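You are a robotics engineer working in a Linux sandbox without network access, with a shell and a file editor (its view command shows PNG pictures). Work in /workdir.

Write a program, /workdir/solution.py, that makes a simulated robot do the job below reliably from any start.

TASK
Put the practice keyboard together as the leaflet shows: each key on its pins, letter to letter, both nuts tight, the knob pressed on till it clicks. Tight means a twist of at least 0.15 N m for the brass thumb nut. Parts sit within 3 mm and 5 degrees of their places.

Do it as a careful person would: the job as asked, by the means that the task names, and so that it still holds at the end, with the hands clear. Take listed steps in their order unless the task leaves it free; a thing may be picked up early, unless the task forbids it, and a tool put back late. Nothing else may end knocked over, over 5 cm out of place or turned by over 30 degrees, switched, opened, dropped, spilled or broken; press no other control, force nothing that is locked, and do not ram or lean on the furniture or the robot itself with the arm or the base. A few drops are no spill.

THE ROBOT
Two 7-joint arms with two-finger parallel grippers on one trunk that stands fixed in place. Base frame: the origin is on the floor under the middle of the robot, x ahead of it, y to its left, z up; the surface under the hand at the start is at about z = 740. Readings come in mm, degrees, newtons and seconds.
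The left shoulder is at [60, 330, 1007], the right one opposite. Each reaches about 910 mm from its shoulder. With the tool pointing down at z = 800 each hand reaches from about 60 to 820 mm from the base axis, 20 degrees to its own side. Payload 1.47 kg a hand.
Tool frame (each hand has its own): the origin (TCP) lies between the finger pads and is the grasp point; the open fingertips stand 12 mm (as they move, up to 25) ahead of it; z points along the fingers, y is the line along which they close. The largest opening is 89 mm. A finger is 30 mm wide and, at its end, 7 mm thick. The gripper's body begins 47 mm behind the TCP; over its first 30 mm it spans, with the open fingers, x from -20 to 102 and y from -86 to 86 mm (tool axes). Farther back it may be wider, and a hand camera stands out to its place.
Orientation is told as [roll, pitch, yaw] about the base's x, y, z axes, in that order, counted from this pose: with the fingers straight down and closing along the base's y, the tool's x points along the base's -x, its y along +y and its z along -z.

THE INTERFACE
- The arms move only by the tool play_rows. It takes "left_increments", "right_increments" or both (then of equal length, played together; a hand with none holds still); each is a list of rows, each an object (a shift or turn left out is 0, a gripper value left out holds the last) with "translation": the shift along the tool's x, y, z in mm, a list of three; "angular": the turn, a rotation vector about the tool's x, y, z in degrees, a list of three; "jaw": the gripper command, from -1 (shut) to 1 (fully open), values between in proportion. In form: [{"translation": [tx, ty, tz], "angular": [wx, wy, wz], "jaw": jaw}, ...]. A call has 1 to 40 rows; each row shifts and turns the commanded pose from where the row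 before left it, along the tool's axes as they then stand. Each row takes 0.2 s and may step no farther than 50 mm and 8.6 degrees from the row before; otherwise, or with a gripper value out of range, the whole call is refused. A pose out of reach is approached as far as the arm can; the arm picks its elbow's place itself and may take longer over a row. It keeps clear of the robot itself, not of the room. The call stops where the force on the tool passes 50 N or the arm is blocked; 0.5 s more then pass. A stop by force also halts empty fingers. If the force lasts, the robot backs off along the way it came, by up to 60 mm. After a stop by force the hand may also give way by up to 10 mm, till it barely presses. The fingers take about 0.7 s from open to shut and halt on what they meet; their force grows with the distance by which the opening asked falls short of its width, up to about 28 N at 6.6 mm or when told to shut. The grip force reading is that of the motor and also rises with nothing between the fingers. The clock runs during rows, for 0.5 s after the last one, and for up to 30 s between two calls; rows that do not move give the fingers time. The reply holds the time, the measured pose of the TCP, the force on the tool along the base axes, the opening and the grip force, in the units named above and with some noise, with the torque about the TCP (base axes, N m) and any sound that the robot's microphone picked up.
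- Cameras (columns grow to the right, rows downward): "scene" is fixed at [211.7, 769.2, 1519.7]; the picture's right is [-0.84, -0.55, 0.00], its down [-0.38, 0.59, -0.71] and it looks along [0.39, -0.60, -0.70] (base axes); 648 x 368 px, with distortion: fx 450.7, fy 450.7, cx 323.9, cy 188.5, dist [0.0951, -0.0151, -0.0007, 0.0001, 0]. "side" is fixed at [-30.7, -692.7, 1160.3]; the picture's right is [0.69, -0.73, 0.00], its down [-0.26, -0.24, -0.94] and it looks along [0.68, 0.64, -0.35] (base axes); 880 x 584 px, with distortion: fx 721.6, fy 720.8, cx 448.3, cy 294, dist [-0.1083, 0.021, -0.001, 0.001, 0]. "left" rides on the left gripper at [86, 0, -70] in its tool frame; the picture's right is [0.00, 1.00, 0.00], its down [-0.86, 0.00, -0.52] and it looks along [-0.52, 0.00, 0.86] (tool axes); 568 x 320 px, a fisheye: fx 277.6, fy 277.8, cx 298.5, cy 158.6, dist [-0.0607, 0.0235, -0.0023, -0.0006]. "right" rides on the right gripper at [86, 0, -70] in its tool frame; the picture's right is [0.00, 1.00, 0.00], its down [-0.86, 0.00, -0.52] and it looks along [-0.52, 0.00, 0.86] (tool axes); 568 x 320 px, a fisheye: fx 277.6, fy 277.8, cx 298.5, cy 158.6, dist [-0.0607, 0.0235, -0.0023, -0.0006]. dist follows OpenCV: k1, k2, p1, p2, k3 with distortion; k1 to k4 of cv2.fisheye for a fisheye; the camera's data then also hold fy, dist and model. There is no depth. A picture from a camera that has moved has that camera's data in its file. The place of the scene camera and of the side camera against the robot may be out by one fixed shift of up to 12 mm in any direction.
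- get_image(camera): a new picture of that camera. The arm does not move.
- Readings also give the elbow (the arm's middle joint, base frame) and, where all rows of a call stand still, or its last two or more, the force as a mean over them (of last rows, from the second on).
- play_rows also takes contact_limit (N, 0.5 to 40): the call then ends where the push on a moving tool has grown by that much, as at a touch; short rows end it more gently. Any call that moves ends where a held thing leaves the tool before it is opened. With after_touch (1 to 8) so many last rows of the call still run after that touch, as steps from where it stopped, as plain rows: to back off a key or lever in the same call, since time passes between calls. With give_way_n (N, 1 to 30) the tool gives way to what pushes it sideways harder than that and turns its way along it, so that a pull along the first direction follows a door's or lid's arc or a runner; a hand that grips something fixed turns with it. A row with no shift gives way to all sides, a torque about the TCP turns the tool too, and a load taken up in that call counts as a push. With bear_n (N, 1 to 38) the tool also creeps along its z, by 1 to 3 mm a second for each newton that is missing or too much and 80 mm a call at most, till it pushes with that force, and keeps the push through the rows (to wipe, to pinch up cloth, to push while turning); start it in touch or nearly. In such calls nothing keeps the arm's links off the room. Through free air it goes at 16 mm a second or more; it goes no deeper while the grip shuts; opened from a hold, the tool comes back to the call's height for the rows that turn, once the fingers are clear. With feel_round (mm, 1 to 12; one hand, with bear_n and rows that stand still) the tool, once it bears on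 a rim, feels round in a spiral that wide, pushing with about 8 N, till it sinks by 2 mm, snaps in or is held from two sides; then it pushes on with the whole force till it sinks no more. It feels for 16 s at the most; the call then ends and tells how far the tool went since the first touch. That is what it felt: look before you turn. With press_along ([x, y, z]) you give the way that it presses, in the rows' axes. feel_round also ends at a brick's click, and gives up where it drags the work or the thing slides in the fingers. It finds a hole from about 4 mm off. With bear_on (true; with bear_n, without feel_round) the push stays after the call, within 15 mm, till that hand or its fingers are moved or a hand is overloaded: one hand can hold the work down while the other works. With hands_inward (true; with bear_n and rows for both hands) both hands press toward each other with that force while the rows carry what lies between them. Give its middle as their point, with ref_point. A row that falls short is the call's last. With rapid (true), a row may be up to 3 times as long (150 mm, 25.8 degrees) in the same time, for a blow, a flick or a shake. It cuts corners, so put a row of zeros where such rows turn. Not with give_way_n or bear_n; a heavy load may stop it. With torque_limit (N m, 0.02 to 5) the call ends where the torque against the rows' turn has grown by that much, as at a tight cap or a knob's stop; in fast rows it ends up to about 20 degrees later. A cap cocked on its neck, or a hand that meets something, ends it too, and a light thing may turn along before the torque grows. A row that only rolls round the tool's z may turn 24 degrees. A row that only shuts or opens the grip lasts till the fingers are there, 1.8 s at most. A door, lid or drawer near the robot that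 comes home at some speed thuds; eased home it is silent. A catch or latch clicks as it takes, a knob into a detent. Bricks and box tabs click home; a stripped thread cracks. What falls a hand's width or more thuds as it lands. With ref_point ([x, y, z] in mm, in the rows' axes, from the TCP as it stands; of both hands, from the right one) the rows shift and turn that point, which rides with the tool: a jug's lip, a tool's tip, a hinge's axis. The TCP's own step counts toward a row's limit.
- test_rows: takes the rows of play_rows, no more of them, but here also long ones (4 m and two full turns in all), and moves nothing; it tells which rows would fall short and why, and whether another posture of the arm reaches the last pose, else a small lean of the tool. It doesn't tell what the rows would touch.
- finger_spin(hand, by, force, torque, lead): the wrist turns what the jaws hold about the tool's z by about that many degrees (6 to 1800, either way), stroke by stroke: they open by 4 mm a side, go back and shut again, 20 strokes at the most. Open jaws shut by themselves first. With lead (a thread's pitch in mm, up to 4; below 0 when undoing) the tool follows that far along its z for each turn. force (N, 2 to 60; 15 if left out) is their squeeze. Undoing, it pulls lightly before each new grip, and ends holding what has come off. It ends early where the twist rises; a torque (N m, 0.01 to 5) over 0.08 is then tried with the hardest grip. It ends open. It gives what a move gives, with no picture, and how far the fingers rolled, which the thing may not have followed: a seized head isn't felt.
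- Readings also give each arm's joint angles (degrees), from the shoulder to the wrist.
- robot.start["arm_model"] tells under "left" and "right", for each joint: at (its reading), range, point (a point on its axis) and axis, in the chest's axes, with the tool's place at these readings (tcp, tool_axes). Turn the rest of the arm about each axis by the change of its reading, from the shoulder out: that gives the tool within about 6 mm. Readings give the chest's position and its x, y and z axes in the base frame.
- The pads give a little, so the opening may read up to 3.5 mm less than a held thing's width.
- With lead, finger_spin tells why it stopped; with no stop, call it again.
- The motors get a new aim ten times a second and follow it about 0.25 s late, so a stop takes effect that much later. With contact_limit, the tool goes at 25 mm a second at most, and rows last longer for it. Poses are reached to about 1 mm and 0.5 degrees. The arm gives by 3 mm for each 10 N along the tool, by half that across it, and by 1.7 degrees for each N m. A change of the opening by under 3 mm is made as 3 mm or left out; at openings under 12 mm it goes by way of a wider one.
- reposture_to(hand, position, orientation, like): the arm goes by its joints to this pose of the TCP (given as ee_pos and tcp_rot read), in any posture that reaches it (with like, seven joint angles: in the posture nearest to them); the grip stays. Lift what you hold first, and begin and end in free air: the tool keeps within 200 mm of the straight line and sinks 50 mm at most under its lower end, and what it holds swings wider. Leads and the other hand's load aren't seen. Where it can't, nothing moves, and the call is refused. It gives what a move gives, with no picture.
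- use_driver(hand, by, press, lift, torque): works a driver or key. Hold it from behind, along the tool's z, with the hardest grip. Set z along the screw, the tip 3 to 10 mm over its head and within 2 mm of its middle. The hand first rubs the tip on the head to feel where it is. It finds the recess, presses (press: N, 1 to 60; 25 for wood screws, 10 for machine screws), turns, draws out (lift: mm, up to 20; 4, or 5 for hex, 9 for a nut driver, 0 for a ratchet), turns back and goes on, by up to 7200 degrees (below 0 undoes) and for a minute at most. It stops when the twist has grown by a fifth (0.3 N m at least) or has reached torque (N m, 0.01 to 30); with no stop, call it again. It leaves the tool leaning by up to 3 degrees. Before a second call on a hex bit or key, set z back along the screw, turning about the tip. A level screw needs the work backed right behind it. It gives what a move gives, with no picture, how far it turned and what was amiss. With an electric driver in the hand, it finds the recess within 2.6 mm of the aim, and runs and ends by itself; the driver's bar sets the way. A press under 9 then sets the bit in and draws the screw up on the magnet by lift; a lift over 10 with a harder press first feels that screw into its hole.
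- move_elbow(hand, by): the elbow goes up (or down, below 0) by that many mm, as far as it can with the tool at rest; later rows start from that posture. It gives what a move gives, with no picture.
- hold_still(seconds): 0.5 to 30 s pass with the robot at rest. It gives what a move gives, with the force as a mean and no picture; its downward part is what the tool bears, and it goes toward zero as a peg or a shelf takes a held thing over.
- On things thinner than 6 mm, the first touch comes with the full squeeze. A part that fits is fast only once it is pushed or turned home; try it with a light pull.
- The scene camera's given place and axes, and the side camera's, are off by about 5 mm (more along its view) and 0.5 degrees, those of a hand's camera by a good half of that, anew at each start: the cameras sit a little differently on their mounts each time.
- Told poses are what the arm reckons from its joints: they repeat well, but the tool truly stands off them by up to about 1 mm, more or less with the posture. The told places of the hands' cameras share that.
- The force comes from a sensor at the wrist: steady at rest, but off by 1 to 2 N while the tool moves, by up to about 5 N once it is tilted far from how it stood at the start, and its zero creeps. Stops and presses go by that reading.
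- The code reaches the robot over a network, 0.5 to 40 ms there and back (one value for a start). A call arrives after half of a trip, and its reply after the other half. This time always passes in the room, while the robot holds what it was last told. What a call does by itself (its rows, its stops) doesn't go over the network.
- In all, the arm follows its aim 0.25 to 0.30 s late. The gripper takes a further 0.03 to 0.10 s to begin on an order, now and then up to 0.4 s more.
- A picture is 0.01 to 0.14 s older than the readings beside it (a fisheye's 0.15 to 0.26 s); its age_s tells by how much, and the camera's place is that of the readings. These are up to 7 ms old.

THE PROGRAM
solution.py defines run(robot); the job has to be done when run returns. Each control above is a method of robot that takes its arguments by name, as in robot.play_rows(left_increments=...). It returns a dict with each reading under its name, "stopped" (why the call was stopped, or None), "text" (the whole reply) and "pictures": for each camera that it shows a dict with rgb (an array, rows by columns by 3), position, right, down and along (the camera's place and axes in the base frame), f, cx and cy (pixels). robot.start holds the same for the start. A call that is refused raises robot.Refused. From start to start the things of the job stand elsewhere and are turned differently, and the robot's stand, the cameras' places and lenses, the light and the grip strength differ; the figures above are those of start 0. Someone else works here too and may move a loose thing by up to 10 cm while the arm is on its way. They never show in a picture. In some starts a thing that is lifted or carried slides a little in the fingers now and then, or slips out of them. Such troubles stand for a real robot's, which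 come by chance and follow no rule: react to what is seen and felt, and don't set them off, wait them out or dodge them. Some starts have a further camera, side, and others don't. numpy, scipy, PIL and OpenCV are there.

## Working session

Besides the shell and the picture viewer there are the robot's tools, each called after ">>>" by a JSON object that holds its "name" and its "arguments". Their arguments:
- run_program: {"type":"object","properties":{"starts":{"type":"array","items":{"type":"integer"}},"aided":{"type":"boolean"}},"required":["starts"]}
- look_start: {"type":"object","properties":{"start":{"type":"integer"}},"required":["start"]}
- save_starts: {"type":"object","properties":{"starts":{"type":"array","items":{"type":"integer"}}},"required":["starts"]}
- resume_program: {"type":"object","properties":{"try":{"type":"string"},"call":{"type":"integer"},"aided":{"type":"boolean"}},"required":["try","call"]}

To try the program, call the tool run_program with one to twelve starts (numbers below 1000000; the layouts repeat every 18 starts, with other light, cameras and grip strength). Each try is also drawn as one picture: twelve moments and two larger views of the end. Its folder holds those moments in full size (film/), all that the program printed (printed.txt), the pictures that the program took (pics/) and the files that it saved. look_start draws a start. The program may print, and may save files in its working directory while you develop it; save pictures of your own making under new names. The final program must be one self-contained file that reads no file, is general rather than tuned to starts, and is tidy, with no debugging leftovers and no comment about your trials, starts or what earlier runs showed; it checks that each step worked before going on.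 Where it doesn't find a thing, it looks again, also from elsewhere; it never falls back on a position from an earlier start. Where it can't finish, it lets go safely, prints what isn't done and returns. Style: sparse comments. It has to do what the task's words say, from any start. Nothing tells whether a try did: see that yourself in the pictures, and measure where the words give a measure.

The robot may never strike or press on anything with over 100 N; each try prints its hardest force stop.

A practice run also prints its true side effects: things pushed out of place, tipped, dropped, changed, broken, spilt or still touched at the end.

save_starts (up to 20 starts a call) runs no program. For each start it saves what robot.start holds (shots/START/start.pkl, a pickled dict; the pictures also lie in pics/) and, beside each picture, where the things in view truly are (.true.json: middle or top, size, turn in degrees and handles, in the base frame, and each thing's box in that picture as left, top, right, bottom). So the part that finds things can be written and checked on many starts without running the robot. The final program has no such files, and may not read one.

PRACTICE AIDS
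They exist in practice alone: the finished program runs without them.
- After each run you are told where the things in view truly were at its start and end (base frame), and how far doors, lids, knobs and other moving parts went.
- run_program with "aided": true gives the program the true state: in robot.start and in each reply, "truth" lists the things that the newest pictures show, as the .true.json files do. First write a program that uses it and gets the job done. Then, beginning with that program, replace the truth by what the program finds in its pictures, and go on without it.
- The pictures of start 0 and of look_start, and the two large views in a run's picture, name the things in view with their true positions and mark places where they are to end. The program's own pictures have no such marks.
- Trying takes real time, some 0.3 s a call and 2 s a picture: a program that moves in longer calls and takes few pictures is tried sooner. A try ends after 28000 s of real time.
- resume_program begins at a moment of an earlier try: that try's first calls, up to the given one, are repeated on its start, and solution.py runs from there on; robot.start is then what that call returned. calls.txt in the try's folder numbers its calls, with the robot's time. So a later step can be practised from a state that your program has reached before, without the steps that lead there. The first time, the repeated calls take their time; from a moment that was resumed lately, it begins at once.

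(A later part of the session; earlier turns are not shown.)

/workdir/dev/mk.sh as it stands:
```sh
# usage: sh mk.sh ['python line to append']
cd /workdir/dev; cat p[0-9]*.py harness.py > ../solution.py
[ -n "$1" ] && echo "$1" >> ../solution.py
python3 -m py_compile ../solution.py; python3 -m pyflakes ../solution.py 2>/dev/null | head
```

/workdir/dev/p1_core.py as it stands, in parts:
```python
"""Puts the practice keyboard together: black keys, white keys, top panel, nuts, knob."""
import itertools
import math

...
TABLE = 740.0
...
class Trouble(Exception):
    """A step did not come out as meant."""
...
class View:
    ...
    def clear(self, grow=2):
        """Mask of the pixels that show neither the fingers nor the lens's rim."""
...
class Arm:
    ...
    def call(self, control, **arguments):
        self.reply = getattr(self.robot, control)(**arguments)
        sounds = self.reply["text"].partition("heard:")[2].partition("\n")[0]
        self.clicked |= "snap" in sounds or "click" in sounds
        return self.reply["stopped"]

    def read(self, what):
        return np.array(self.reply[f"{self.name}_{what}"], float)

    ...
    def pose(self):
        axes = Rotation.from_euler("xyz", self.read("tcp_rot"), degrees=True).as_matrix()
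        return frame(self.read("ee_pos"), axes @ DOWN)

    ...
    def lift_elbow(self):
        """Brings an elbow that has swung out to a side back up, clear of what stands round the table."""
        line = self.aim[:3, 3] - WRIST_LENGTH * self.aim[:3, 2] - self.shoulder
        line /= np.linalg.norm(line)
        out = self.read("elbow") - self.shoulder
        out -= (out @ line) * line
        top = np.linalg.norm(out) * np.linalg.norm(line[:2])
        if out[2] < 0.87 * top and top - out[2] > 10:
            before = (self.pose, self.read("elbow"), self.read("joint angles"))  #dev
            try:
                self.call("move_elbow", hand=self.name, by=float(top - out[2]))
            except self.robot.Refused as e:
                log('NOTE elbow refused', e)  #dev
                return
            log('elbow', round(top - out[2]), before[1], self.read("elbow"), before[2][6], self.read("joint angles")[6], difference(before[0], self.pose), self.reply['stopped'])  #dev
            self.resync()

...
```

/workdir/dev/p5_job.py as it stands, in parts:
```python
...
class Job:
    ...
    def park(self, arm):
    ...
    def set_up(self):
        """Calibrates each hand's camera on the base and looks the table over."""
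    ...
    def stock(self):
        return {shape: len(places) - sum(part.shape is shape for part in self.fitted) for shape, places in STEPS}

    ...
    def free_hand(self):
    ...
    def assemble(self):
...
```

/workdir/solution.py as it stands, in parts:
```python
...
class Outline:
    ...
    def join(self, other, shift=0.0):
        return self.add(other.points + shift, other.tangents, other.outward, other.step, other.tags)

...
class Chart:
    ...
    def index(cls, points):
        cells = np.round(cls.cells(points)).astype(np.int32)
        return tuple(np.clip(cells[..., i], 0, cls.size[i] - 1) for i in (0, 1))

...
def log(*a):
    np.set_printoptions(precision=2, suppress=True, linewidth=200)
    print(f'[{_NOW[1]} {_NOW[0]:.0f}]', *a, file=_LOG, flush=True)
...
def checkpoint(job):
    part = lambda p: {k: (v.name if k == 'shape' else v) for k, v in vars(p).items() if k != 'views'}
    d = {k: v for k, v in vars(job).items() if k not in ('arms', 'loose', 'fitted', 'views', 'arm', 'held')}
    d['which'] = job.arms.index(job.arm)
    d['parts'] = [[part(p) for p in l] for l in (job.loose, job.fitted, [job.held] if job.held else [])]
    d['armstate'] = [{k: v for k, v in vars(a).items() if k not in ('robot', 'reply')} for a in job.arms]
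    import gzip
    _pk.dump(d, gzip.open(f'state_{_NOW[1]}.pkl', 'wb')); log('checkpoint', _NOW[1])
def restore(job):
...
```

```bash
cd /workdir/dev; cat p5_job.py
```

```text
# ---------------------------------------------------------------- the job

STEPS = ([(BLACK_KEY, [(SLOT_X[slot], 0, SEAT_Z) for slot in BLACK_SLOTS])]
         + [(shape, [(LOW_C_X + index * PITCH, 0, SEAT_Z)]) for index, shape in enumerate(WHITE_KEYS)]
         + [(PANEL, [(*np.mean(STUDS, 0), DECK_Z)]), (NUT, [(*stud, DECK_Z + 12) for stud in STUDS]), (KNOB, [(*SHAFT, DECK_Z)])])
SWEEPS = {"left": ((-50, -190), (-80, 170), (-330, 250), (-380, 110), (-370, -30), (-340, -170)),
          "right": ((290, 250), (320, 110), (320, -30), (280, -170))}
TWIST = 0.22
SLIDE = 6.0

# Offsets from a seat (x, y, yaw) that are tried in turn till a part goes down.
KEY_TRIES = ((0, -0.25, 0), (0, -0.9, 0), (0.8, -0.3, 0), (-0.8, -0.3, 0), (0, 0.6, 0), (0, -0.3, 0.7), (0, -0.3, -0.7), (0, -1.8, 0))
PANEL_TRIES = ((0, 0, 0), (1.1, 0, 0), (-1.1, 0, 0), (0, 1, 0), (0, -1, 0), (0, 0, 0.45), (0, 0, -0.45), (2.3, 0, 0), (-2.3, 0, 0))
ROUND_TRIES = ((0, 0, 0), *circle((0, 0, 0), 1.6, 5), *circle((0, 0, 0), 3.2, 9))


class Job:
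    def __init__(self, robot):
        self.arms = [Arm(robot, "left"), Arm(robot, "right")]
        self.arm, self.base, self.held, self.focus = self.arms[0], None, None, None
        self.loose, self.fitted = [], []
        self.room = np.full(Chart.size, 99.0)

    # -- moving about

    def relief(self, without=None):
        return Relief([Part(BASE, self.base)] + [part for part in self.fitted + self.loose if part is not without], self.room)

    def park(self, arm):
        if not arm.parked:
            self.arm, goal = arm, tool((320, 340 * arm.side, 1090), 28 * arm.side)
            if self.base is None:
                arm.move(raised(arm.aim, max(0, 1120 - arm.aim[2, 3]) * (abs(arm.aim[1, 3]) > 380)), goal)
            else:
                self.travel(goal)
            arm.parked = True

    def use(self, arm):
        for other in self.arms:
            if other is not arm:
                self.park(other)
        self.arm, arm.parked = arm, False
        return arm

    def travel(self, goal, opening=None):
        """Goes up, across and down to a pose by the way that keeps best clear of everything."""
        arm, part = self.arm, self.held
        points = hand_points(max(opening or 0, arm.opening))
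        if part:
            points = np.vstack([points, apply(inverse(part.hold), part.shape.edges.points[::2] - SLIDE * UP)])
        relief, hub, routes = self.relief(), self.base[:2, 3] - (110, 0), []
        for height, pulls in itertools.product((20, 44, 68, 90, 130), ((0, 0), (0.4, 0), (0, 0.4), (0.4, 0.4), (0.9, 0.9))):
            ends = [raised(pose, max(0, TABLE + height - apply(pose, points)[:, 2].min())) for pose in (arm.aim, goal)]
            inner = [shifted(pose, (*(pull * (hub - pose[:2, 3])), 0)) for pose, pull in zip(ends, pulls) if pull]
            across = [arm.within_reach(pose, 4) for pose in [ends[0]] + inner + [ends[1]]]
            poses = arm.path(across)
            risen = np.array(poses[len(arm.path(across[:1])) - 1:])
            crowding = relief.crowding(carry(risen, points)) + 300 * (np.abs(arm.winding(risen) - 180) > 176)
            routes.append((crowding.max() + crowding.mean() + len(poses) / 2 + height / 10, across))
        cost, across = min(routes, key=lambda route: route[0])
        if cost > 100: log('travel', arm.name, round(cost), len(across), goal[:3, 3])  #dev
        goals = [arm.aim] + across + [goal]
        goals = [b for a, b in zip(goals, goals[1:]) if not np.allclose(a, b, atol=1e-3)]
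        arm.move(*goals or [goal], opening=opening)
        arm.lift_elbow()

    # -- looking

    def set_up(self):
        """Calibrates each hand's camera on the base and looks the table over."""
        views = []
        for arm in self.arms:
            self.use(arm)
            views += [self.calibrate()] + self.sweep()
        chart = self.take_stock(views)
        self.room = room_on(chart.bare, chart.cover, self.loose + [Part(BASE, self.base)])
        if self.missing():
            self.take_stock(views + self.sweep_all((50, -70), 35))

    def calibrate(self):
        arm = self.arm
        for x, y in ((570, 90), (620, 150), (520, 0), (620, -100), (520, 280)):
            arm.move(arm.eye_on((x, y, TABLE + FLOOR_Z), 290, 0), opening=89)
            views = [arm.look()]
            fits = [locate_base(views[0])]
            if fits[0] is None:
                continue
            for back, distance, yaw, pitch in ((-60, 165, 0, -5), (-70, 220, 90, 0)):
                arm.move(arm.eye_on(apply(fits[0].pose, (22, back, FLOOR_Z)), distance, yaw * arm.side, pitch))
                views.append(arm.look())
                fits.append(locate_base(views[-1]))
            if all(fits):
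                fit = calibrate(views, fits)
                log('cal', fit.x[:10], fit.pose[:3, 3], round(yaw_of(fit.pose), 2), round(fit.share(), 2))  #dev
                if fit.share() > 0.7:
                    arm.mount, self.base = fit.mount, fit.pose
                    views[0].pose = nudged(views[0].told, arm.mount)
                    return views[0]
        raise Trouble("the keyboard's base was not found")

    def survey(self, target, yaw=0, distance=305):
        goal = self.arm.eye_on((*target[:2], TABLE), distance, yaw * self.arm.side, 6)
        self.travel(goal, None if self.held else 89)
        return self.arm.look()

    def sweep(self, shift=(0, 0), yaw=0):
        return [self.survey(apply(self.base, (x + shift[0], y + shift[1], 0)), yaw) for x, y in SWEEPS[self.arm.name]]

    def sweep_all(self, shift=(0, 0), yaw=0):
        views = []
        for arm in sorted(self.arms, key=lambda arm: arm.parked):
            self.use(arm)
            views += self.sweep(shift, yaw)
        return views

    def stock(self):
        return {shape: len(places) - sum(part.shape is shape for part in self.fitted) for shape, places in STEPS}

    def missing(self):
        return [shape for shape, count in self.stock().items() if sum(part.shape is shape for part in self.loose) < count]

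    def take_stock(self, views):
        for v in views: dump(v)  #dev
        chart, base = Chart(views), Part(BASE, self.base)
        chart.clear_off(base)
        self.loose = find_parts(views, chart, self.stock(), [base], self.loose)
        if {NUT, KNOB} & set(self.missing()):
            self.loose = find_parts(views, chart, self.stock(), [base], self.loose + strays_on(base, self.fitted, views))
        log('parts', len(views), *[f'{p.shape.name}{p.centre[:2].round()}{p.merit:.2f}' for p in self.loose], 'MISSING' * bool(self.missing()), *[s.name for s in self.missing()])  #dev
        return chart

    def search(self, shape):
        """Looks round where things went wrong, and then everywhere, till all parts of this shape are found."""
        if self.focus is not None:
            if self.focus[1] * self.arm.side < -120:
                self.use(next(arm for arm in self.arms if arm is not self.arm))
            self.take_stock([self.survey(self.focus + (ahead, 0, 0), yaw) for ahead, yaw in ((70, 0), (-70, 0), (-30, 60))])
        for shift, yaw in (((0, 0), 0), ((50, -70), 35)):
            if shape in self.missing():
                self.take_stock(self.sweep_all(shift, yaw))
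        self.focus = None

    def landmarks(self, view, base):
        """The marks on the base and on what is fitted to it, as far as they are in plain sight."""
        outline = base_outline(True)
        for part in self.fitted:
            outline.join(part.shape.marks.only(np.isin(part.shape.marks.tags, ("dot", "stripe"))), part.place)
        points = apply(base, outline.points)
        hidden = Part(WALLS, base).hides(view, points)
        for part in self.fitted:
            hidden |= Part(part.shape, base @ frame(part.place)).hides(view, points)
        if self.held:
            hidden |= Part(self.held.shape, view.tool @ inverse(self.held.hold)).hides(view, points)
        return outline.only(~hidden)

    def sight_base(self, view, guess=None):
        """Brings the base's pose up to date from a picture; tells whether the base was there."""
        guess = self.base if guess is None else guess
        marks = self.landmarks(view, guess)
        choices = [(marks.only(marks.tags != "stripe"), 0.4)] + [(marks, 0.001)] * ("stripe" in marks.tags)
        for (marks, lift), reaches in itertools.product(choices, ((4, 3, 2, 1.5), (12, 8, 5, 3, 2, 1.5))):
            fit = fit_pose([view], marks, guess, (3, 3, lift, 0.01, 0.01, 1), reaches)
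            log('base', fit.x, fit.count('dot'), fit.count('slot'), fit.count('stripe'), round(fit.share(), 2), fit.doubt[[0, 1, 5]])  #dev
            if fit.count() > 40 and fit.share() > 0.6 and fit.doubt[5] < 0.1:
                self.base = flat(*fit.pose[:2, 3], TABLE, yaw_of(fit.pose))
                for part in self.fitted:
                    part.pose = self.base @ frame(part.place)
                return True
        return False

    def find_base(self):
        for yaw in (0, 40, 80):
            view = self.survey(apply(self.base, (0, -50, 0)), yaw, 270)
            if self.sight_base(view) or (guess := spot_base(view)) is not None and self.sight_base(view, guess):
                return
        raise Trouble("the keyboard's base was not found")

    def sight_held(self, view):
        """Corrects the held part's side and yaw from a picture; it may have slid down in the fingers."""
        part = self.held
        spread = ((0.4, 0.4, 3, 0.3, 0.5, 0.4) if part.shape is PANEL else (0.4, 0.5, 3, 0.1, 0.1, 0.01) if is_round(part.shape)
                  else (0.4, 0.4, 3, 0.5, 0.3, 0.4))
        fit = max((fit_shape([view], part.shape, raised(view.tool @ inverse(part.hold), -slide), spread, ((6, 4), (2, 1.5)))
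                   for slide in (0, SLIDE / 2, SLIDE)), key=Fit.count)
        change = difference(part.hold, inverse(fit.pose) @ view.tool)
        log('held', change, fit.count(), round(fit.share(), 2), 'dot', fit.count('dot'), self.arm.opening)  #dev
        if fit.share() < 0.3:
            raise Trouble(f"the {part.shape.name} has shifted in the fingers")
        part.hold = nudged(part.hold, change * (0, 0.6, 0, 0, 0, 0.7))

    def sits(self, view, shape, seat):
        """Whether a picture shows a part of this shape on its seat."""
        if shape is BLACK_KEY:
            top, floor, felt = (hue_of(view.sample(view.pixels(apply(seat, points)))) for points in (
                box((-2.5, 2.5), np.linspace(-18, 34, 10), (27,)), box((-8, 0, 8), (-68, -36), (-2,)), box((-8, 0, 8), (-57, -47), (0,))))
            floor, felt = np.median(floor, 0), np.median(felt, 0)
            apart = np.minimum(*(np.linalg.norm(top - hue, axis=1) for hue in (floor, felt))) / np.linalg.norm(floor - felt)
            log('seated black', np.percentile(apart, (20, 50)))  #dev
            return np.percentile(apart, 30) > 0.16
        tilt = (0.01, 0.01) if is_round(shape) else (0.2, 1.5) if shape is PANEL else (2, 0.3)
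        fit = fit_shape([view], shape, seat, (0.4, 0.4, 3, *tilt, 0.3), ((6, 4), (2, 1.5)))
        apart = np.linalg.norm(apply(fit.pose, shape.corners) - apply(seat, shape.corners), axis=1).max()
        log('seated', shape.name, fit.x, round(apart, 1), fit.count(), round(fit.share(), 2), 'dot', fit.count('dot'))  #dev
        share, gap = (0.35, 5) if shape is PANEL else (0.5, 3.5)
        return fit.share() > share and apart < gap and (shape not in WHITE_KEYS or fit.share("dot") > 0.4)

    # -- taking and laying down

    def take(self, part, grip):
        arm, shape = self.use(grip.arm), part.shape
        self.focus = part.centre
        self.travel(arm.within_reach(backed(part.pose @ grip.before, 60)), max(60, grip.opening))
        view = arm.look()
        seen = refound(view, shape, part.pose)
        other = refound(view, KNOB if shape is NUT else NUT, part.pose).merit if is_round(shape) else 0
        log('take', shape.name, round(seen.merit, 2), round(other, 2), difference(part.pose, seen.pose))  #dev
        if seen.merit < max(0.45, other - 0.25):
            self.loose.remove(part)
            raise Trouble(f"the {shape.name} is not where it was")
        moved, part.pose = difference(part.pose @ grip.before, seen.pose @ grip.before), seen.pose
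        if not within(moved, 25, 15):
            self.focus = None
            raise Trouble(f"the {shape.name} lies another way")
        goal = part.pose @ grip.before
        points = apply(goal, hand_points(grip.opening))
        clear = (self.relief().highest(points) - points[:, 2]).clip(apply(part.pose, shape.corners)[:, 2].max() - points[:, 2]).max() + 6
        arm.move(backed(goal, clear + 15), backed(goal, clear), opening=grip.opening)
        self.loose.remove(part)
        left = arm.touch(goal, 4, 4)
        if left > 3 or not within(difference(goal, arm.pose), 4, 2) or abs(arm.grip(0) - grip.width) > 2.5:
            log('missed', left, arm.opening)  #dev
            for each in self.arms:
                each.balked.append((goal[:2, 3], 12))
            arm.grip(grip.opening)
            arm.move(backed(arm.aim, clear))
            raise Trouble(f"the fingers missed the {shape.name}")
        log('gripped', left, arm.opening, difference(goal, arm.pose))  #dev
        part.hold, part.width = nudged(grip.after, difference(goal, arm.pose) * (1, 0, 1, 0, 1, 0)), arm.opening
        self.held = part
        arm.follow([raised(arm.aim, 12)], 6)
        self.check_grip()

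    def holding(self):
        if self.arm.opening > 5 and self.arm.read("finger_force") < 8:
            self.arm.rest()
        return self.arm.opening > 5 and self.arm.read("finger_force") > 8

    def check_grip(self):
        if not self.holding() or abs(self.arm.opening - self.held.width) > 3.5:
            raise Trouble(f"the {self.held.shape.name} slipped")

    def let_go(self, gap):
        self.arm.grip(self.arm.opening + gap)
        self.held = None

    def lay(self, spot):
        arm, part = self.arm, self.held
        goal = spot @ part.hold
        self.focus = spot[:3, 3]
        self.travel(raised(goal, 16))
        left = arm.touch(raised(goal, -3), 2, 2)
        log('laid', left, arm.opening)  #dev
        if not self.holding():
            raise Trouble(f"the {part.shape.name} slipped")
        self.let_go(14)
        part.pose = spot
        self.loose.append(part)
        arm.move(backed(arm.aim, 40))

    def fetch(self, part, seats, attempt):
        grip, spot = plan_fetching(self.arms, part, seats, self.relief(part))
        if grip is None or grip.cost > min(Relief.CLASH, 400 * (1 + attempt)):
            return self.drag(part)
        log('fetch', part.shape.name, grip.arm.name, round(grip.cost), grip.before[:3, 3], split(grip.before), spot[:3, 3], round(yaw_of(spot)))  #dev
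        self.take(part, grip)
        self.lay(spot)

    def drag(self, part):
        cost, arm, start, shift = plan_dragging(self.arms, part, self.relief(part))
        log('drag', part.shape.name, arm.name, round(cost), start[:3, 3], shift)  #dev
        self.focus = part.centre
        if cost > Relief.CLASH:
            raise Trouble(f"the {part.shape.name} cannot be taken where it lies")
        self.use(arm)
        self.travel(raised(start, 30), 0)
        arm.touch(raised(start, -3), 3, 3)
        if arm.pose[2, 3] < start[2, 3] + 4:
            arm.bear(arm.rows([shifted(arm.aim, shift)], 4), 5)
        log('dragged', arm.pose[:3, 3] - start[:3, 3], arm.load)  #dev
        arm.move(raised(arm.aim, 30))
        self.loose.remove(part)
        self.search(part.shape)

    def put_aside(self):
        part = self.held
        part.pose = self.arm.aim @ inverse(part.hold)
        grip = Grip(self.arm, part.hold, part.hold, part.width, part.width + 14, 0)
        self.lay(plan_staging(self.arms, part, grip, self.seats(part.shape), self.relief())[1])

    # -- fitting

    def free_places(self, shape):
        return [place for place in dict(STEPS)[shape] if all(part.place != place for part in self.fitted)]

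    def seats(self, shape):
        seats = [seat for place in self.free_places(shape) for seat in twins(shape, self.base @ frame(place))]
        return [seat for seat in seats if abs(wrap(yaw_of(seat))) < 35] if is_round(shape) else seats

    def fit(self, shape):
        """Fits one part of this shape, fetching it nearer first if need be."""
        for part, place in itertools.product(self.loose, self.free_places(shape)):
            if is_round(shape) and is_round(part.shape) and math.dist(part.centre[:2], apply(self.base, place)[:2]) < 8:
                self.loose.remove(part)
                return self.finish(shape, place)
        for attempt in range(4):
            seats = self.seats(shape)
            plans = [(part, *plan_fitting(self.arms, part, seats, self.relief(part))) for part in self.loose if part.shape is shape]
            if not plans:
                raise Trouble(f"no {shape.name} was found")
            part, grip, pose, seat = min(plans, key=lambda plan: plan[1].cost)
            log('plan', shape.name, part.centre, grip.arm.name, round(grip.cost), grip.opening)  #dev
            if grip.cost < 150 * (1 + attempt):
                break
            self.fetch(part, seats, attempt)
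        else:
            raise Trouble(f"the {shape.name} could not be brought within reach")
        part.pose, local = pose, inverse(self.base) @ seat
        place = min(self.free_places(shape), key=lambda place: math.dist(place, local[:3, 3]))
        self.take(part, grip)
        {PANEL: self.fit_panel, NUT: self.fit_nut, KNOB: self.fit_knob}.get(shape, self.fit_key)(local)
        self.note(shape, place)

    def note(self, shape, place):
        part = Part(shape, self.base @ frame(place))
        part.place = place
        self.fitted.append(part)

    def finish(self, shape, place):
        """Goes on with a nut or the knob that already stands on its post."""
        hold = fitting_hold(shape)[0]
        options = itertools.product(self.arms, (flat(*place, 90 + yaw) for yaw in (-30, 0, 30)))
        arm, local = min(options, key=lambda option: strain(option[0], self.base @ option[1] @ hold) + 20 * option[0].parked)
        self.use(arm)
        self.travel(raised(self.base @ local @ hold, 45), 40)
        view = arm.look()
        self.sight_base(view)
        self.focus = apply(self.base, place)
        if max(rated([view], shape, raised(self.base @ local, height)).merit for height in (1, 5)) < 0.45:
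            raise Trouble(f"the {shape.name} is not where it was")
        if shape is NUT:
            arm.settle(raised(self.base @ local @ hold, 26))
            if arm.touch(raised(arm.aim, -22), 3, 3) > 3:
                arm.follow([raised(arm.aim, 25)])
                raise Trouble("the fingers missed the nut")
            self.tighten(local)
        else:
            self.click_on(local, self.base @ local)
        self.note(shape, place)

    def hover(self, local, offset):
        """Brings the held part near its seat and looks at both; tells the seat's pose."""
        part = self.held
        self.travel(self.base @ shifted(local, offset) @ part.hold)
        view = self.arm.look()
        self.check_grip()
        if part.shape is not BLACK_KEY:
            self.sight_held(view)
        if not self.sight_base(view):
            self.find_base()
            self.travel(self.base @ shifted(local, offset) @ part.hold)
            view = self.arm.look()
        self.focus = apply(self.base, local[:3, 3])
        return self.base @ local

    def descend(self, goal, height):
        """Comes straight down to a pose from this height; tells how far above it something was in the way."""
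        arm = self.arm
        arm.settle(raised(goal, height))
        stopped = arm.touch(raised(arm.aim, goal[2, 3] - arm.pose[2, 3]), 3, 2)
        log('down', round(arm.pose[2, 3] - goal[2, 3], 1), difference(goal, arm.pose), arm.load)  #dev
        self.check_grip()
        return arm.pose[2, 3] - goal[2, 3] if stopped else 0.0

    def lower(self, seat, height, enough, tries, drop=None):
        """Lowers the held part to a pose, or by a drop below any earlier stop; it follows a sideways push or tries offsets."""
        arm, calm = self.arm, self.arm.load
        for x, y, yaw in tries:
            goal = seat @ flat(x, y, 0, yaw) @ self.held.hold
            for _ in range(3):
                left = self.descend(goal, height)
                if left < enough:
                    return
                if drop:
                    enough = max(enough, left - drop)
                load, height = arm.load - calm, left + 3
                arm.follow([raised(arm.aim, 3)])
                push = np.linalg.norm(load[:2])
                if push < 1.5:
                    break
                goal = frame(goal[:3, 3] + (*(0.7 * load[:2] / push), 0), turn([0, 0, np.clip(load[5], -0.3, 0.3)]) @ goal[:3, :3])
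        raise Trouble(f"the {self.held.shape.name} did not go down")

    def press(self, top, force):
        """Pushes on a point from above with the shut fingers; tells how far above it they stopped."""
        arm = self.arm
        goal = frame(top + tip_length(0) * UP, arm.aim[:3, :3])
        arm.move(raised(goal, 18), opening=0)
        arm.touch(raised(goal, -2), 3, 2)
        if force > 3:
            arm.touch(raised(arm.aim, -force / 2), force, 1)
        log('pressed', force, arm.clicked, difference(goal, arm.pose), arm.load)  #dev
        arm.move(raised(goal, 18))

    def seen_in_place(self, shape, local, pose=None):
        """Looks, from a second side if need be, whether a part sits on its seat."""
        arm = self.arm
        arm.move(raised(arm.aim, 20))
        for yaw in (0, 35):
            if pose is None or yaw:
                pose = arm.eye_on(apply(self.base @ local, shape.middle * (1, 1, 0)), 230 if shape is PANEL else 190, yaw * arm.side)
            self.travel(pose, 80)
            view = arm.look()
            self.sight_base(view)
            if self.sits(view, shape, self.base @ local):
                return True
            log('NOT SEATED')  #dev
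        return False

    def confirm(self, shape, local, pose, spots):
        """Checks a part that was let go over its pins; if it has stuck, presses it down lightly at these spots."""
        above = raised(self.arm.aim, 45)
        if not self.seen_in_place(shape, local, pose):
            for spot in spots:
                self.travel(frame(apply(self.base @ local, spot) + 60 * UP, above[:3, :3]))
                self.press(apply(self.base @ local, spot), 3)
            if not self.seen_in_place(shape, local):
                raise Trouble(f"the {shape.name} is not on its pins")

    def fit_key(self, local):
        shape = self.held.shape
        if shape is BLACK_KEY:
            self.lower(raised(self.hover(local, (0, -26, 32)), -0.5), 26, 7, KEY_TRIES)
            self.let_go(7)
            self.confirm(shape, local, shifted(self.arm.aim, (-30, 0, 50)), [(0, 10, 27)])
        else:
            self.lower(raised(self.hover(local, (0, 0, 36)), 8.5), 26, 4, KEY_TRIES)
            self.let_go(7)
            self.confirm(shape, local, raised(self.arm.aim, 50), [(0, -46, KEY_TOP)])

    def fit_panel(self, local):
        seat = self.hover(local, (0, -30, 34))
        self.arm.move(raised(seat, 34) @ self.held.hold)
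        self.lower(raised(seat, 8), 21, 4, PANEL_TRIES)
        self.let_go(10)
        self.confirm(PANEL, local, self.arm.eye_on(apply(self.base, (0, 10, DECK_Z)), 230, 0, 5), [(x, 0, 12) for x in (0, -90, 90)])

    def fit_nut(self, local):
        """Turns the nut on its stud under a light push till a light pull shows that the thread has taken."""
        arm, height = self.arm, 17
        seat = self.hover(local, (0, 0, 27))
        seat = seat @ flat(0, 0, 0, max(0, 150 - arm.wind) * (arm.side > 0))
        for offset in ROUND_TRIES:
            goal = shifted(seat, offset) @ self.held.hold
            height = self.descend(goal, height) + 5
            arm.bear([{"angular": [0, 0, 15]}] * 8, 4)
            log('borne', arm.pose[2, 3] - goal[2, 3], arm.load)  #dev
            arm.follow([raised(arm.aim, 1.5)])
            if arm.touch(raised(arm.aim, 7), 4.5, 1.2):
                log('caught', arm.pose[2, 3] - goal[2, 3], arm.load)  #dev
                self.held = None
                return self.tighten(local)
            log('free', arm.pose[2, 3] - goal[2, 3], arm.load)  #dev
        raise Trouble("the nut did not take its thread")

    def tighten(self, local):
        arm = self.arm
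        goal = self.base @ local @ fitting_hold(NUT)[0]  #dev
        for _ in range(4):
            stopped = arm.call("finger_spin", hand=arm.name, by=1800, force=15, torque=TWIST, lead=0.8)
            arm.resync()
            log('spun', difference(goal, arm.pose), arm.opening, stopped, arm.reply['text'].partition('fingers rolled')[2].split()[:4])  #dev
            if stopped:
                break
        arm.grip(36)
        if not (self.seen_in_place(NUT, local) and "rose to the torque" in (stopped or "")):
            raise Trouble("the nut did not come tight")

    def fit_knob(self, local):
        arm = self.arm
        seat = self.hover(local, (0, 0, 28))
        arm.clicked = False
        goal = seat @ self.held.hold
        left = self.descend(goal, 17)
        if left > 6.4:
            arm.follow([raised(arm.aim, 7)])
            top = self.descend(goal @ frame((0, 6, 0)), left + 7)
            arm.follow([raised(arm.aim, 3)])
            self.lower(seat, top + 3, top - 1.4, ROUND_TRIES, 1.4)
        arm.touch(raised(arm.aim, -8), 10, 1.5)
        log('pushed', arm.clicked, difference(seat @ self.held.hold, arm.pose), arm.load)  #dev
        self.let_go(10)
        arm.move(raised(arm.aim, 30))
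        self.click_on(local, seat)

    def click_on(self, local, seat):
        arm = self.arm
        for force in (20, 32, 40):
            if not arm.clicked:
                self.press(apply(seat, (0, 0, KNOB.high[2])), force)
        if not (self.seen_in_place(KNOB, local) and arm.clicked):
            raise Trouble("the knob did not click on")

    # -- the whole

    def free_hand(self):
        arm = self.arm
        arm.rest()
        arm.resync()
        if self.held and self.holding() and not arm.touch(raised(arm.aim, 20 * (arm.aim[2, 3] < TABLE + 120) + 1), 6, 2):
            arm.unwind()
            return self.put_aside()
        if self.held:
            self.held, self.focus = None, arm.pose[:3, 3]
            arm.grip(arm.opening + 10)
        arm.touch(raised(arm.aim, max(1, TABLE + 120 - arm.aim[2, 3])), 8, 5)
        arm.unwind()

    def assemble(self):
        for shape, _ in STEPS:
            if skipped(self, shape): continue  #dev
            setbacks, recovered = 0, True
            while self.free_places(shape):
                try:
                    if not recovered:
                        self.free_hand()
                        self.search(shape)
                        recovered = True
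                        checkpoint(self)  #dev
                    if _NOW[0] > LIMIT: return  #dev
                    self.fit(shape)
                    checkpoint(self)  #dev
                except Trouble as trouble:
                    log('TROUBLE', trouble, self.arm.pose[:3, 3])  #dev
                    checkpoint(self)  #dev
                    setbacks, recovered = setbacks + 1, False
                    if setbacks > 6:
                        raise


def run(robot):
    job = Job(robot)
    if not restore(job):  #dev
        job.set_up()
    checkpoint(job)  #dev
    try:
        job.assemble()
    except Trouble as trouble:
        print("Not done:", trouble)
        job.free_hand()
    for arm in sorted(job.arms, key=lambda arm: arm is not job.arm):
        job.park(arm)
```

```bash
cd /workdir/dev; cat harness.py; cat brief.sh; cat dv.py; cat /tmp/f.sh /tmp/m.py /tmp/c.py; ls /workdir/runs | tail -50; df -h /workdir | tail -1
```

```text
# ---------------------------------------------------------------- development harness
import pickle as _pk, time as _tm
_LOG = open('log.txt', 'w')
_VIEWS = []
_NOW = [0.0, 0]
def log(*a):
    np.set_printoptions(precision=2, suppress=True, linewidth=200)
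    print(f'[{_NOW[1]} {_NOW[0]:.0f}]', *a, file=_LOG, flush=True)
class _Spy:
    def __init__(s, r):
        s._r = r; s.start = r.start; s.Refused = r.Refused; s._calls = open('mycalls.txt', 'w')
    def __getattr__(s, name):
        f = getattr(s._r, name)
        def call(**k):
            r = f(**k)
            _NOW[1] += 1; _NOW[0] = r.get('time', _NOW[0])
            h = k.get('hand') or ('left' if 'left_increments' in k else 'right' if 'right_increments' in k else None)
            opts = {a: (len(b) if a.endswith('increments') else b) for a, b in k.items()}
            extra = ' | '.join(l for l in r['text'].split('\n') if not l.startswith(('time', 'left_', 'right_', 'chest', 'left joints', 'right joints')))
            rd = ' '.join(str(r.get(h + '_' + q)) for q in ('ee_pos', 'tcp_rot', 'ft_force', 'moment', 'gripper_width', 'finger_force', 'joint angles', 'elbow')) if h and name != 'test_rows' else ''
            print(_NOW[1], _NOW[0], name, opts, rd, extra, file=s._calls, flush=True)
            return r
        return call
def dump(v, name='survey.pkl'):
    d = dict(vars(v)); d['rgb'] = cv2.imencode('.png', v.rgb.astype(np.uint8))[1]; d['call'] = _NOW[1]
    d = {k: x for k, x in d.items() if k not in ('masks', 'classes', 'cold')}
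    with open(name, 'ab') as f: _pk.dump(d, f)
_look = Arm.look
def _look2(self):
    v = _look(self)
    dump(v, 'views.pkl')
    _VIEWS.append(1); v.number = len(_VIEWS) - 1
    log('view', v.number, self.name)
    return v
Arm.look = _look2
SHAPES = {s.name: s for s in WHITE_KEYS + [BLACK_KEY, PANEL, NUT, KNOB, BASE]}
RESUME = None
LIMIT, SKIP = 1e9, ()
def skipped(job, shape): return shape.name in SKIP
def checkpoint(job):
    part = lambda p: {k: (v.name if k == 'shape' else v) for k, v in vars(p).items() if k != 'views'}
    d = {k: v for k, v in vars(job).items() if k not in ('arms', 'loose', 'fitted', 'views', 'arm', 'held')}
    d['which'] = job.arms.index(job.arm)
    d['parts'] = [[part(p) for p in l] for l in (job.loose, job.fitted, [job.held] if job.held else [])]
    d['armstate'] = [{k: v for k, v in vars(a).items() if k not in ('robot', 'reply')} for a in job.arms]
    import gzip
    _pk.dump(d, gzip.open(f'state_{_NOW[1]}.pkl', 'wb')); log('checkpoint', _NOW[1])
def restore(job):
    if not RESUME: return False
    import gzip
    d = _pk.load(gzip.open(f'/workdir/runs/{RESUME[0]}/state_{RESUME[1]}.pkl', 'rb')); _NOW[1] = RESUME[1]
    for a, st in zip(job.arms, d.pop('armstate')): vars(a).update(st)
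    held = []
    for l, ps in zip((job.loose, job.fitted, held), d.pop('parts')):
        for st in ps:
            p = Part(SHAPES[st.pop('shape')], st['pose']); vars(p).update(st); l.append(p)
    job.arm = job.arms[d.pop('which')]; job.held = held[0] if held else None
    vars(job).update(d)
    return True
_run = run
def run(robot):
    t = _tm.time()
    try:
        _run(_Spy(robot))
    finally:
        log('real', _tm.time() - t, 'cpu', _tm.process_time())
for r in "$@"; do echo "== $r"; grep -h "TROUBLE\|missed\|NOT SEATED\|travel\|MISSING\|real\|fetch\|Trace\|NOTE" /workdir/runs/$r/log.txt | sed 's/np.float64//g; s/array//g; s/parts \([0-9]*\) .*MISSING/parts \1 MISSING/' | cut -c1-170; echo "downs: $(grep -h ' down ' /workdir/runs/$r/log.txt | grep -v TROUBLE | awk '{printf "%s ", $4}')"; grep -h "heard\|left the\|leaves" /workdir/runs/$r/mycalls.txt | sed 's/\[[^]]*\]//g' | cut -c1-220; done
import pickle, glob, json, numpy as np, cv2, sys, os
from PIL import Image
os.system('cd /workdir/dev; cat p[0-9]*.py > sol.py')
import sol
from sol import *
np.set_printoptions(precision=2,suppress=True,linewidth=180)
def views(run,name='views'):
    out=[]
    with open(f'/workdir/runs/{run}/{name}.pkl','rb') as f:
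        while True:
            try: d=pickle.load(f)
            except EOFError: break
            v=View.__new__(View); v.__dict__.update(d); v.masks={}; v.rgb=cv2.imdecode(d['rgb'],1).astype(np.float32); out.append(v)
    return out
def save(a,p='/tmp/a.png'): Image.fromarray(np.clip(a,0,255).astype(np.uint8)).save(p)
def tile(ims,cols):
    h=max(i.shape[0] for i in ims);w=max(i.shape[1] for i in ims)
    ims=[np.pad(i,((0,h-i.shape[0]),(0,w-i.shape[1]),(0,0))) for i in ims]
    ims+=[ims[0]*0]*(-len(ims)%cols)
    return np.vstack([np.hstack(ims[i:i+cols]) for i in range(0,len(ims),cols)])
def up(v,s=1.0):
    a=v.rgb if hasattr(v,'rgb') else v
    return cv2.resize(np.ascontiguousarray(a[::-1,::-1]),None,fx=s,fy=s,interpolation=cv2.INTER_CUBIC)
def truth(start):
    T={}
    for f in glob.glob(f'/workdir/shots/{start%18}/pics/*.true.json'):
        for t in json.load(open(f))['things']: T[(t['name'],tuple(t['centre']))]=t
    return list(T.values())
# f.sh RUN from to [grep -v pattern]
sed 's/np.float64//g; s/array//g; s/  */ /g; s/\[ /[/g' /workdir/runs/$1/log.txt | awk -v a=$2 -v b=$3 '{n=substr($1,2)+0} n>=a && n<=b' | grep -v "checkpoint\|base \[0. 0.${4:+\|$4}" | cut -c1-${W:-170}
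import sys; sys.path.insert(0,'/workdir/dev')
from dv import *
# usage: m.py RUN:i,j,k RUN:... [-c cols] [-s scale] [-z] (z = zoom on the fingers)
a=sys.argv[1:]; cols=3; s=1.0; z=False; ims=[]
while a:
    x=a.pop(0)
    if x=='-c': cols=int(a.pop(0))
    elif x=='-s': s=float(a.pop(0))
    elif x=='-z': z=True
    else:
        r,i=x.split(':'); V=views(r)
        for k in i.split(','):
            im=up(V[int(k)])
            if z: im=255*(np.clip(im[0:260,190:350],0,255)/255)**0.7
            im=np.ascontiguousarray(cv2.resize(im,None,fx=s,fy=s,interpolation=cv2.INTER_CUBIC))
            cv2.putText(im,f'{r[-2:]}:{k}',(4,im.shape[0]-6),0,.6,(255,255,0),2); ims.append(im)
save(tile(ims,cols))
import re,sys
r,a,b=sys.argv[1],int(sys.argv[2]),int(sys.argv[3])
for l in open(f'/workdir/runs/{r}/mycalls.txt'):
    n=int(l.split()[0])
    if a<=n<=b:
        o=re.findall(r'\{.*?\}',l)[0]; t=re.sub(r'\{.*?\}','',l); g=re.findall(r'\[[^\]]*\]',t)
        if len(g)<4: continue
        o=re.sub(r"'(l|r)\w+_increments': ",r'\1',o).replace("'contact_limit': ",'c')
        print(n,l.split()[1],l.split()[2][:4],o,*[x.replace(', ',' ') for x in g[:3+('-m' in sys.argv)]],t.split(']')[4].split('[')[0].strip(),*([g[4].replace(', ',' ')] if '-j' in sys.argv else []),t.split(']')[-1].replace('the force on the tool changed by as much as was asked','TOUCH').replace('the commanded pose','CP')[:int(sys.argv[4]) if len(sys.argv)>4 and sys.argv[4].isdigit() else 60].strip())
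002_start0
003_start0
004_start0
005_start0
006_start18
006_start20
006_start24
006_start30
007_start0
008_start0
008_start30
009_start30
010_start1
010_start7
011_start2
011_start3
012_start10
012_start11
012_start12
012_start4
012_start5
012_start6
012_start8
012_start9
013_start11
013_start12
013_start13
013_start14
013_start15
013_start16
013_start17
013_start9
014_start36
014_start37
014_start38
014_start39
014_start41
014_start43
014_start46
014_start47
014_start49
014_start50
014_start51
014_start53
015_start53
016_start36
016_start39
016_start41
016_start53
/dev/vda        252G  3.7G   78G   5% /
```

```bash
cd /workdir/dev; python3 - <<'E'
import re
p=open('p1_core.py').read()
p=p.replace('''        self.reply = getattr(self.robot, control)(**arguments)
        sounds''','''        try:
            self.reply = getattr(self.robot, control)(**arguments)
        except self.robot.Refused as refusal:
            raise Trouble(f"{control} was refused: {refusal}")
        sounds''')
p=p.replace('''            try:
                self.call("move_elbow", hand=self.name, by=float(top - out[2]))
            except self.robot.Refused as e:
                log('NOTE elbow refused', e)  #dev
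                return
''','''            with contextlib.suppress(Trouble):
                self.call("move_elbow", hand=self.name, by=float(top - out[2]))
''')
p=p.replace('import itertools\n','import contextlib\nimport itertools\n')
open('p1_core.py','w').write(p)
p=open('p5_job.py').read()
a=p.index('def run(robot):')
p=p[:a].rstrip()+'''

    def withdraw(self):
        """Lays down what is held and takes both hands clear."""
        for _ in range(3):
            with contextlib.suppress(Trouble):
                if self.held or self.arm.pose[2, 3] < TABLE + 100:
                    self.free_hand()
                for arm in sorted(self.arms, key=lambda arm: arm is not self.arm):
                    self.park(arm)
                return


def run(robot):
    job = Job(robot)
    try:
        if not restore(job):  #dev
            job.set_up()
        checkpoint(job)  #dev
        job.assemble()
    except Trouble as trouble:
        print("Stopped:", trouble)
    job.withdraw()
    left = [f"{count} x {shape.name}" for shape, count in job.stock().items() if count]
    print("Not fitted: " + ", ".join(left) if left else "The keyboard is together.")
'''
open('p5_job.py','w').write(p)
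E
sh mk.sh; tail -5 ../solution.py
```

```text
    t = _tm.time()
    try:
        _run(_Spy(robot))
    finally:
        log('real', _tm.time() - t, 'cpu', _tm.process_time())
```

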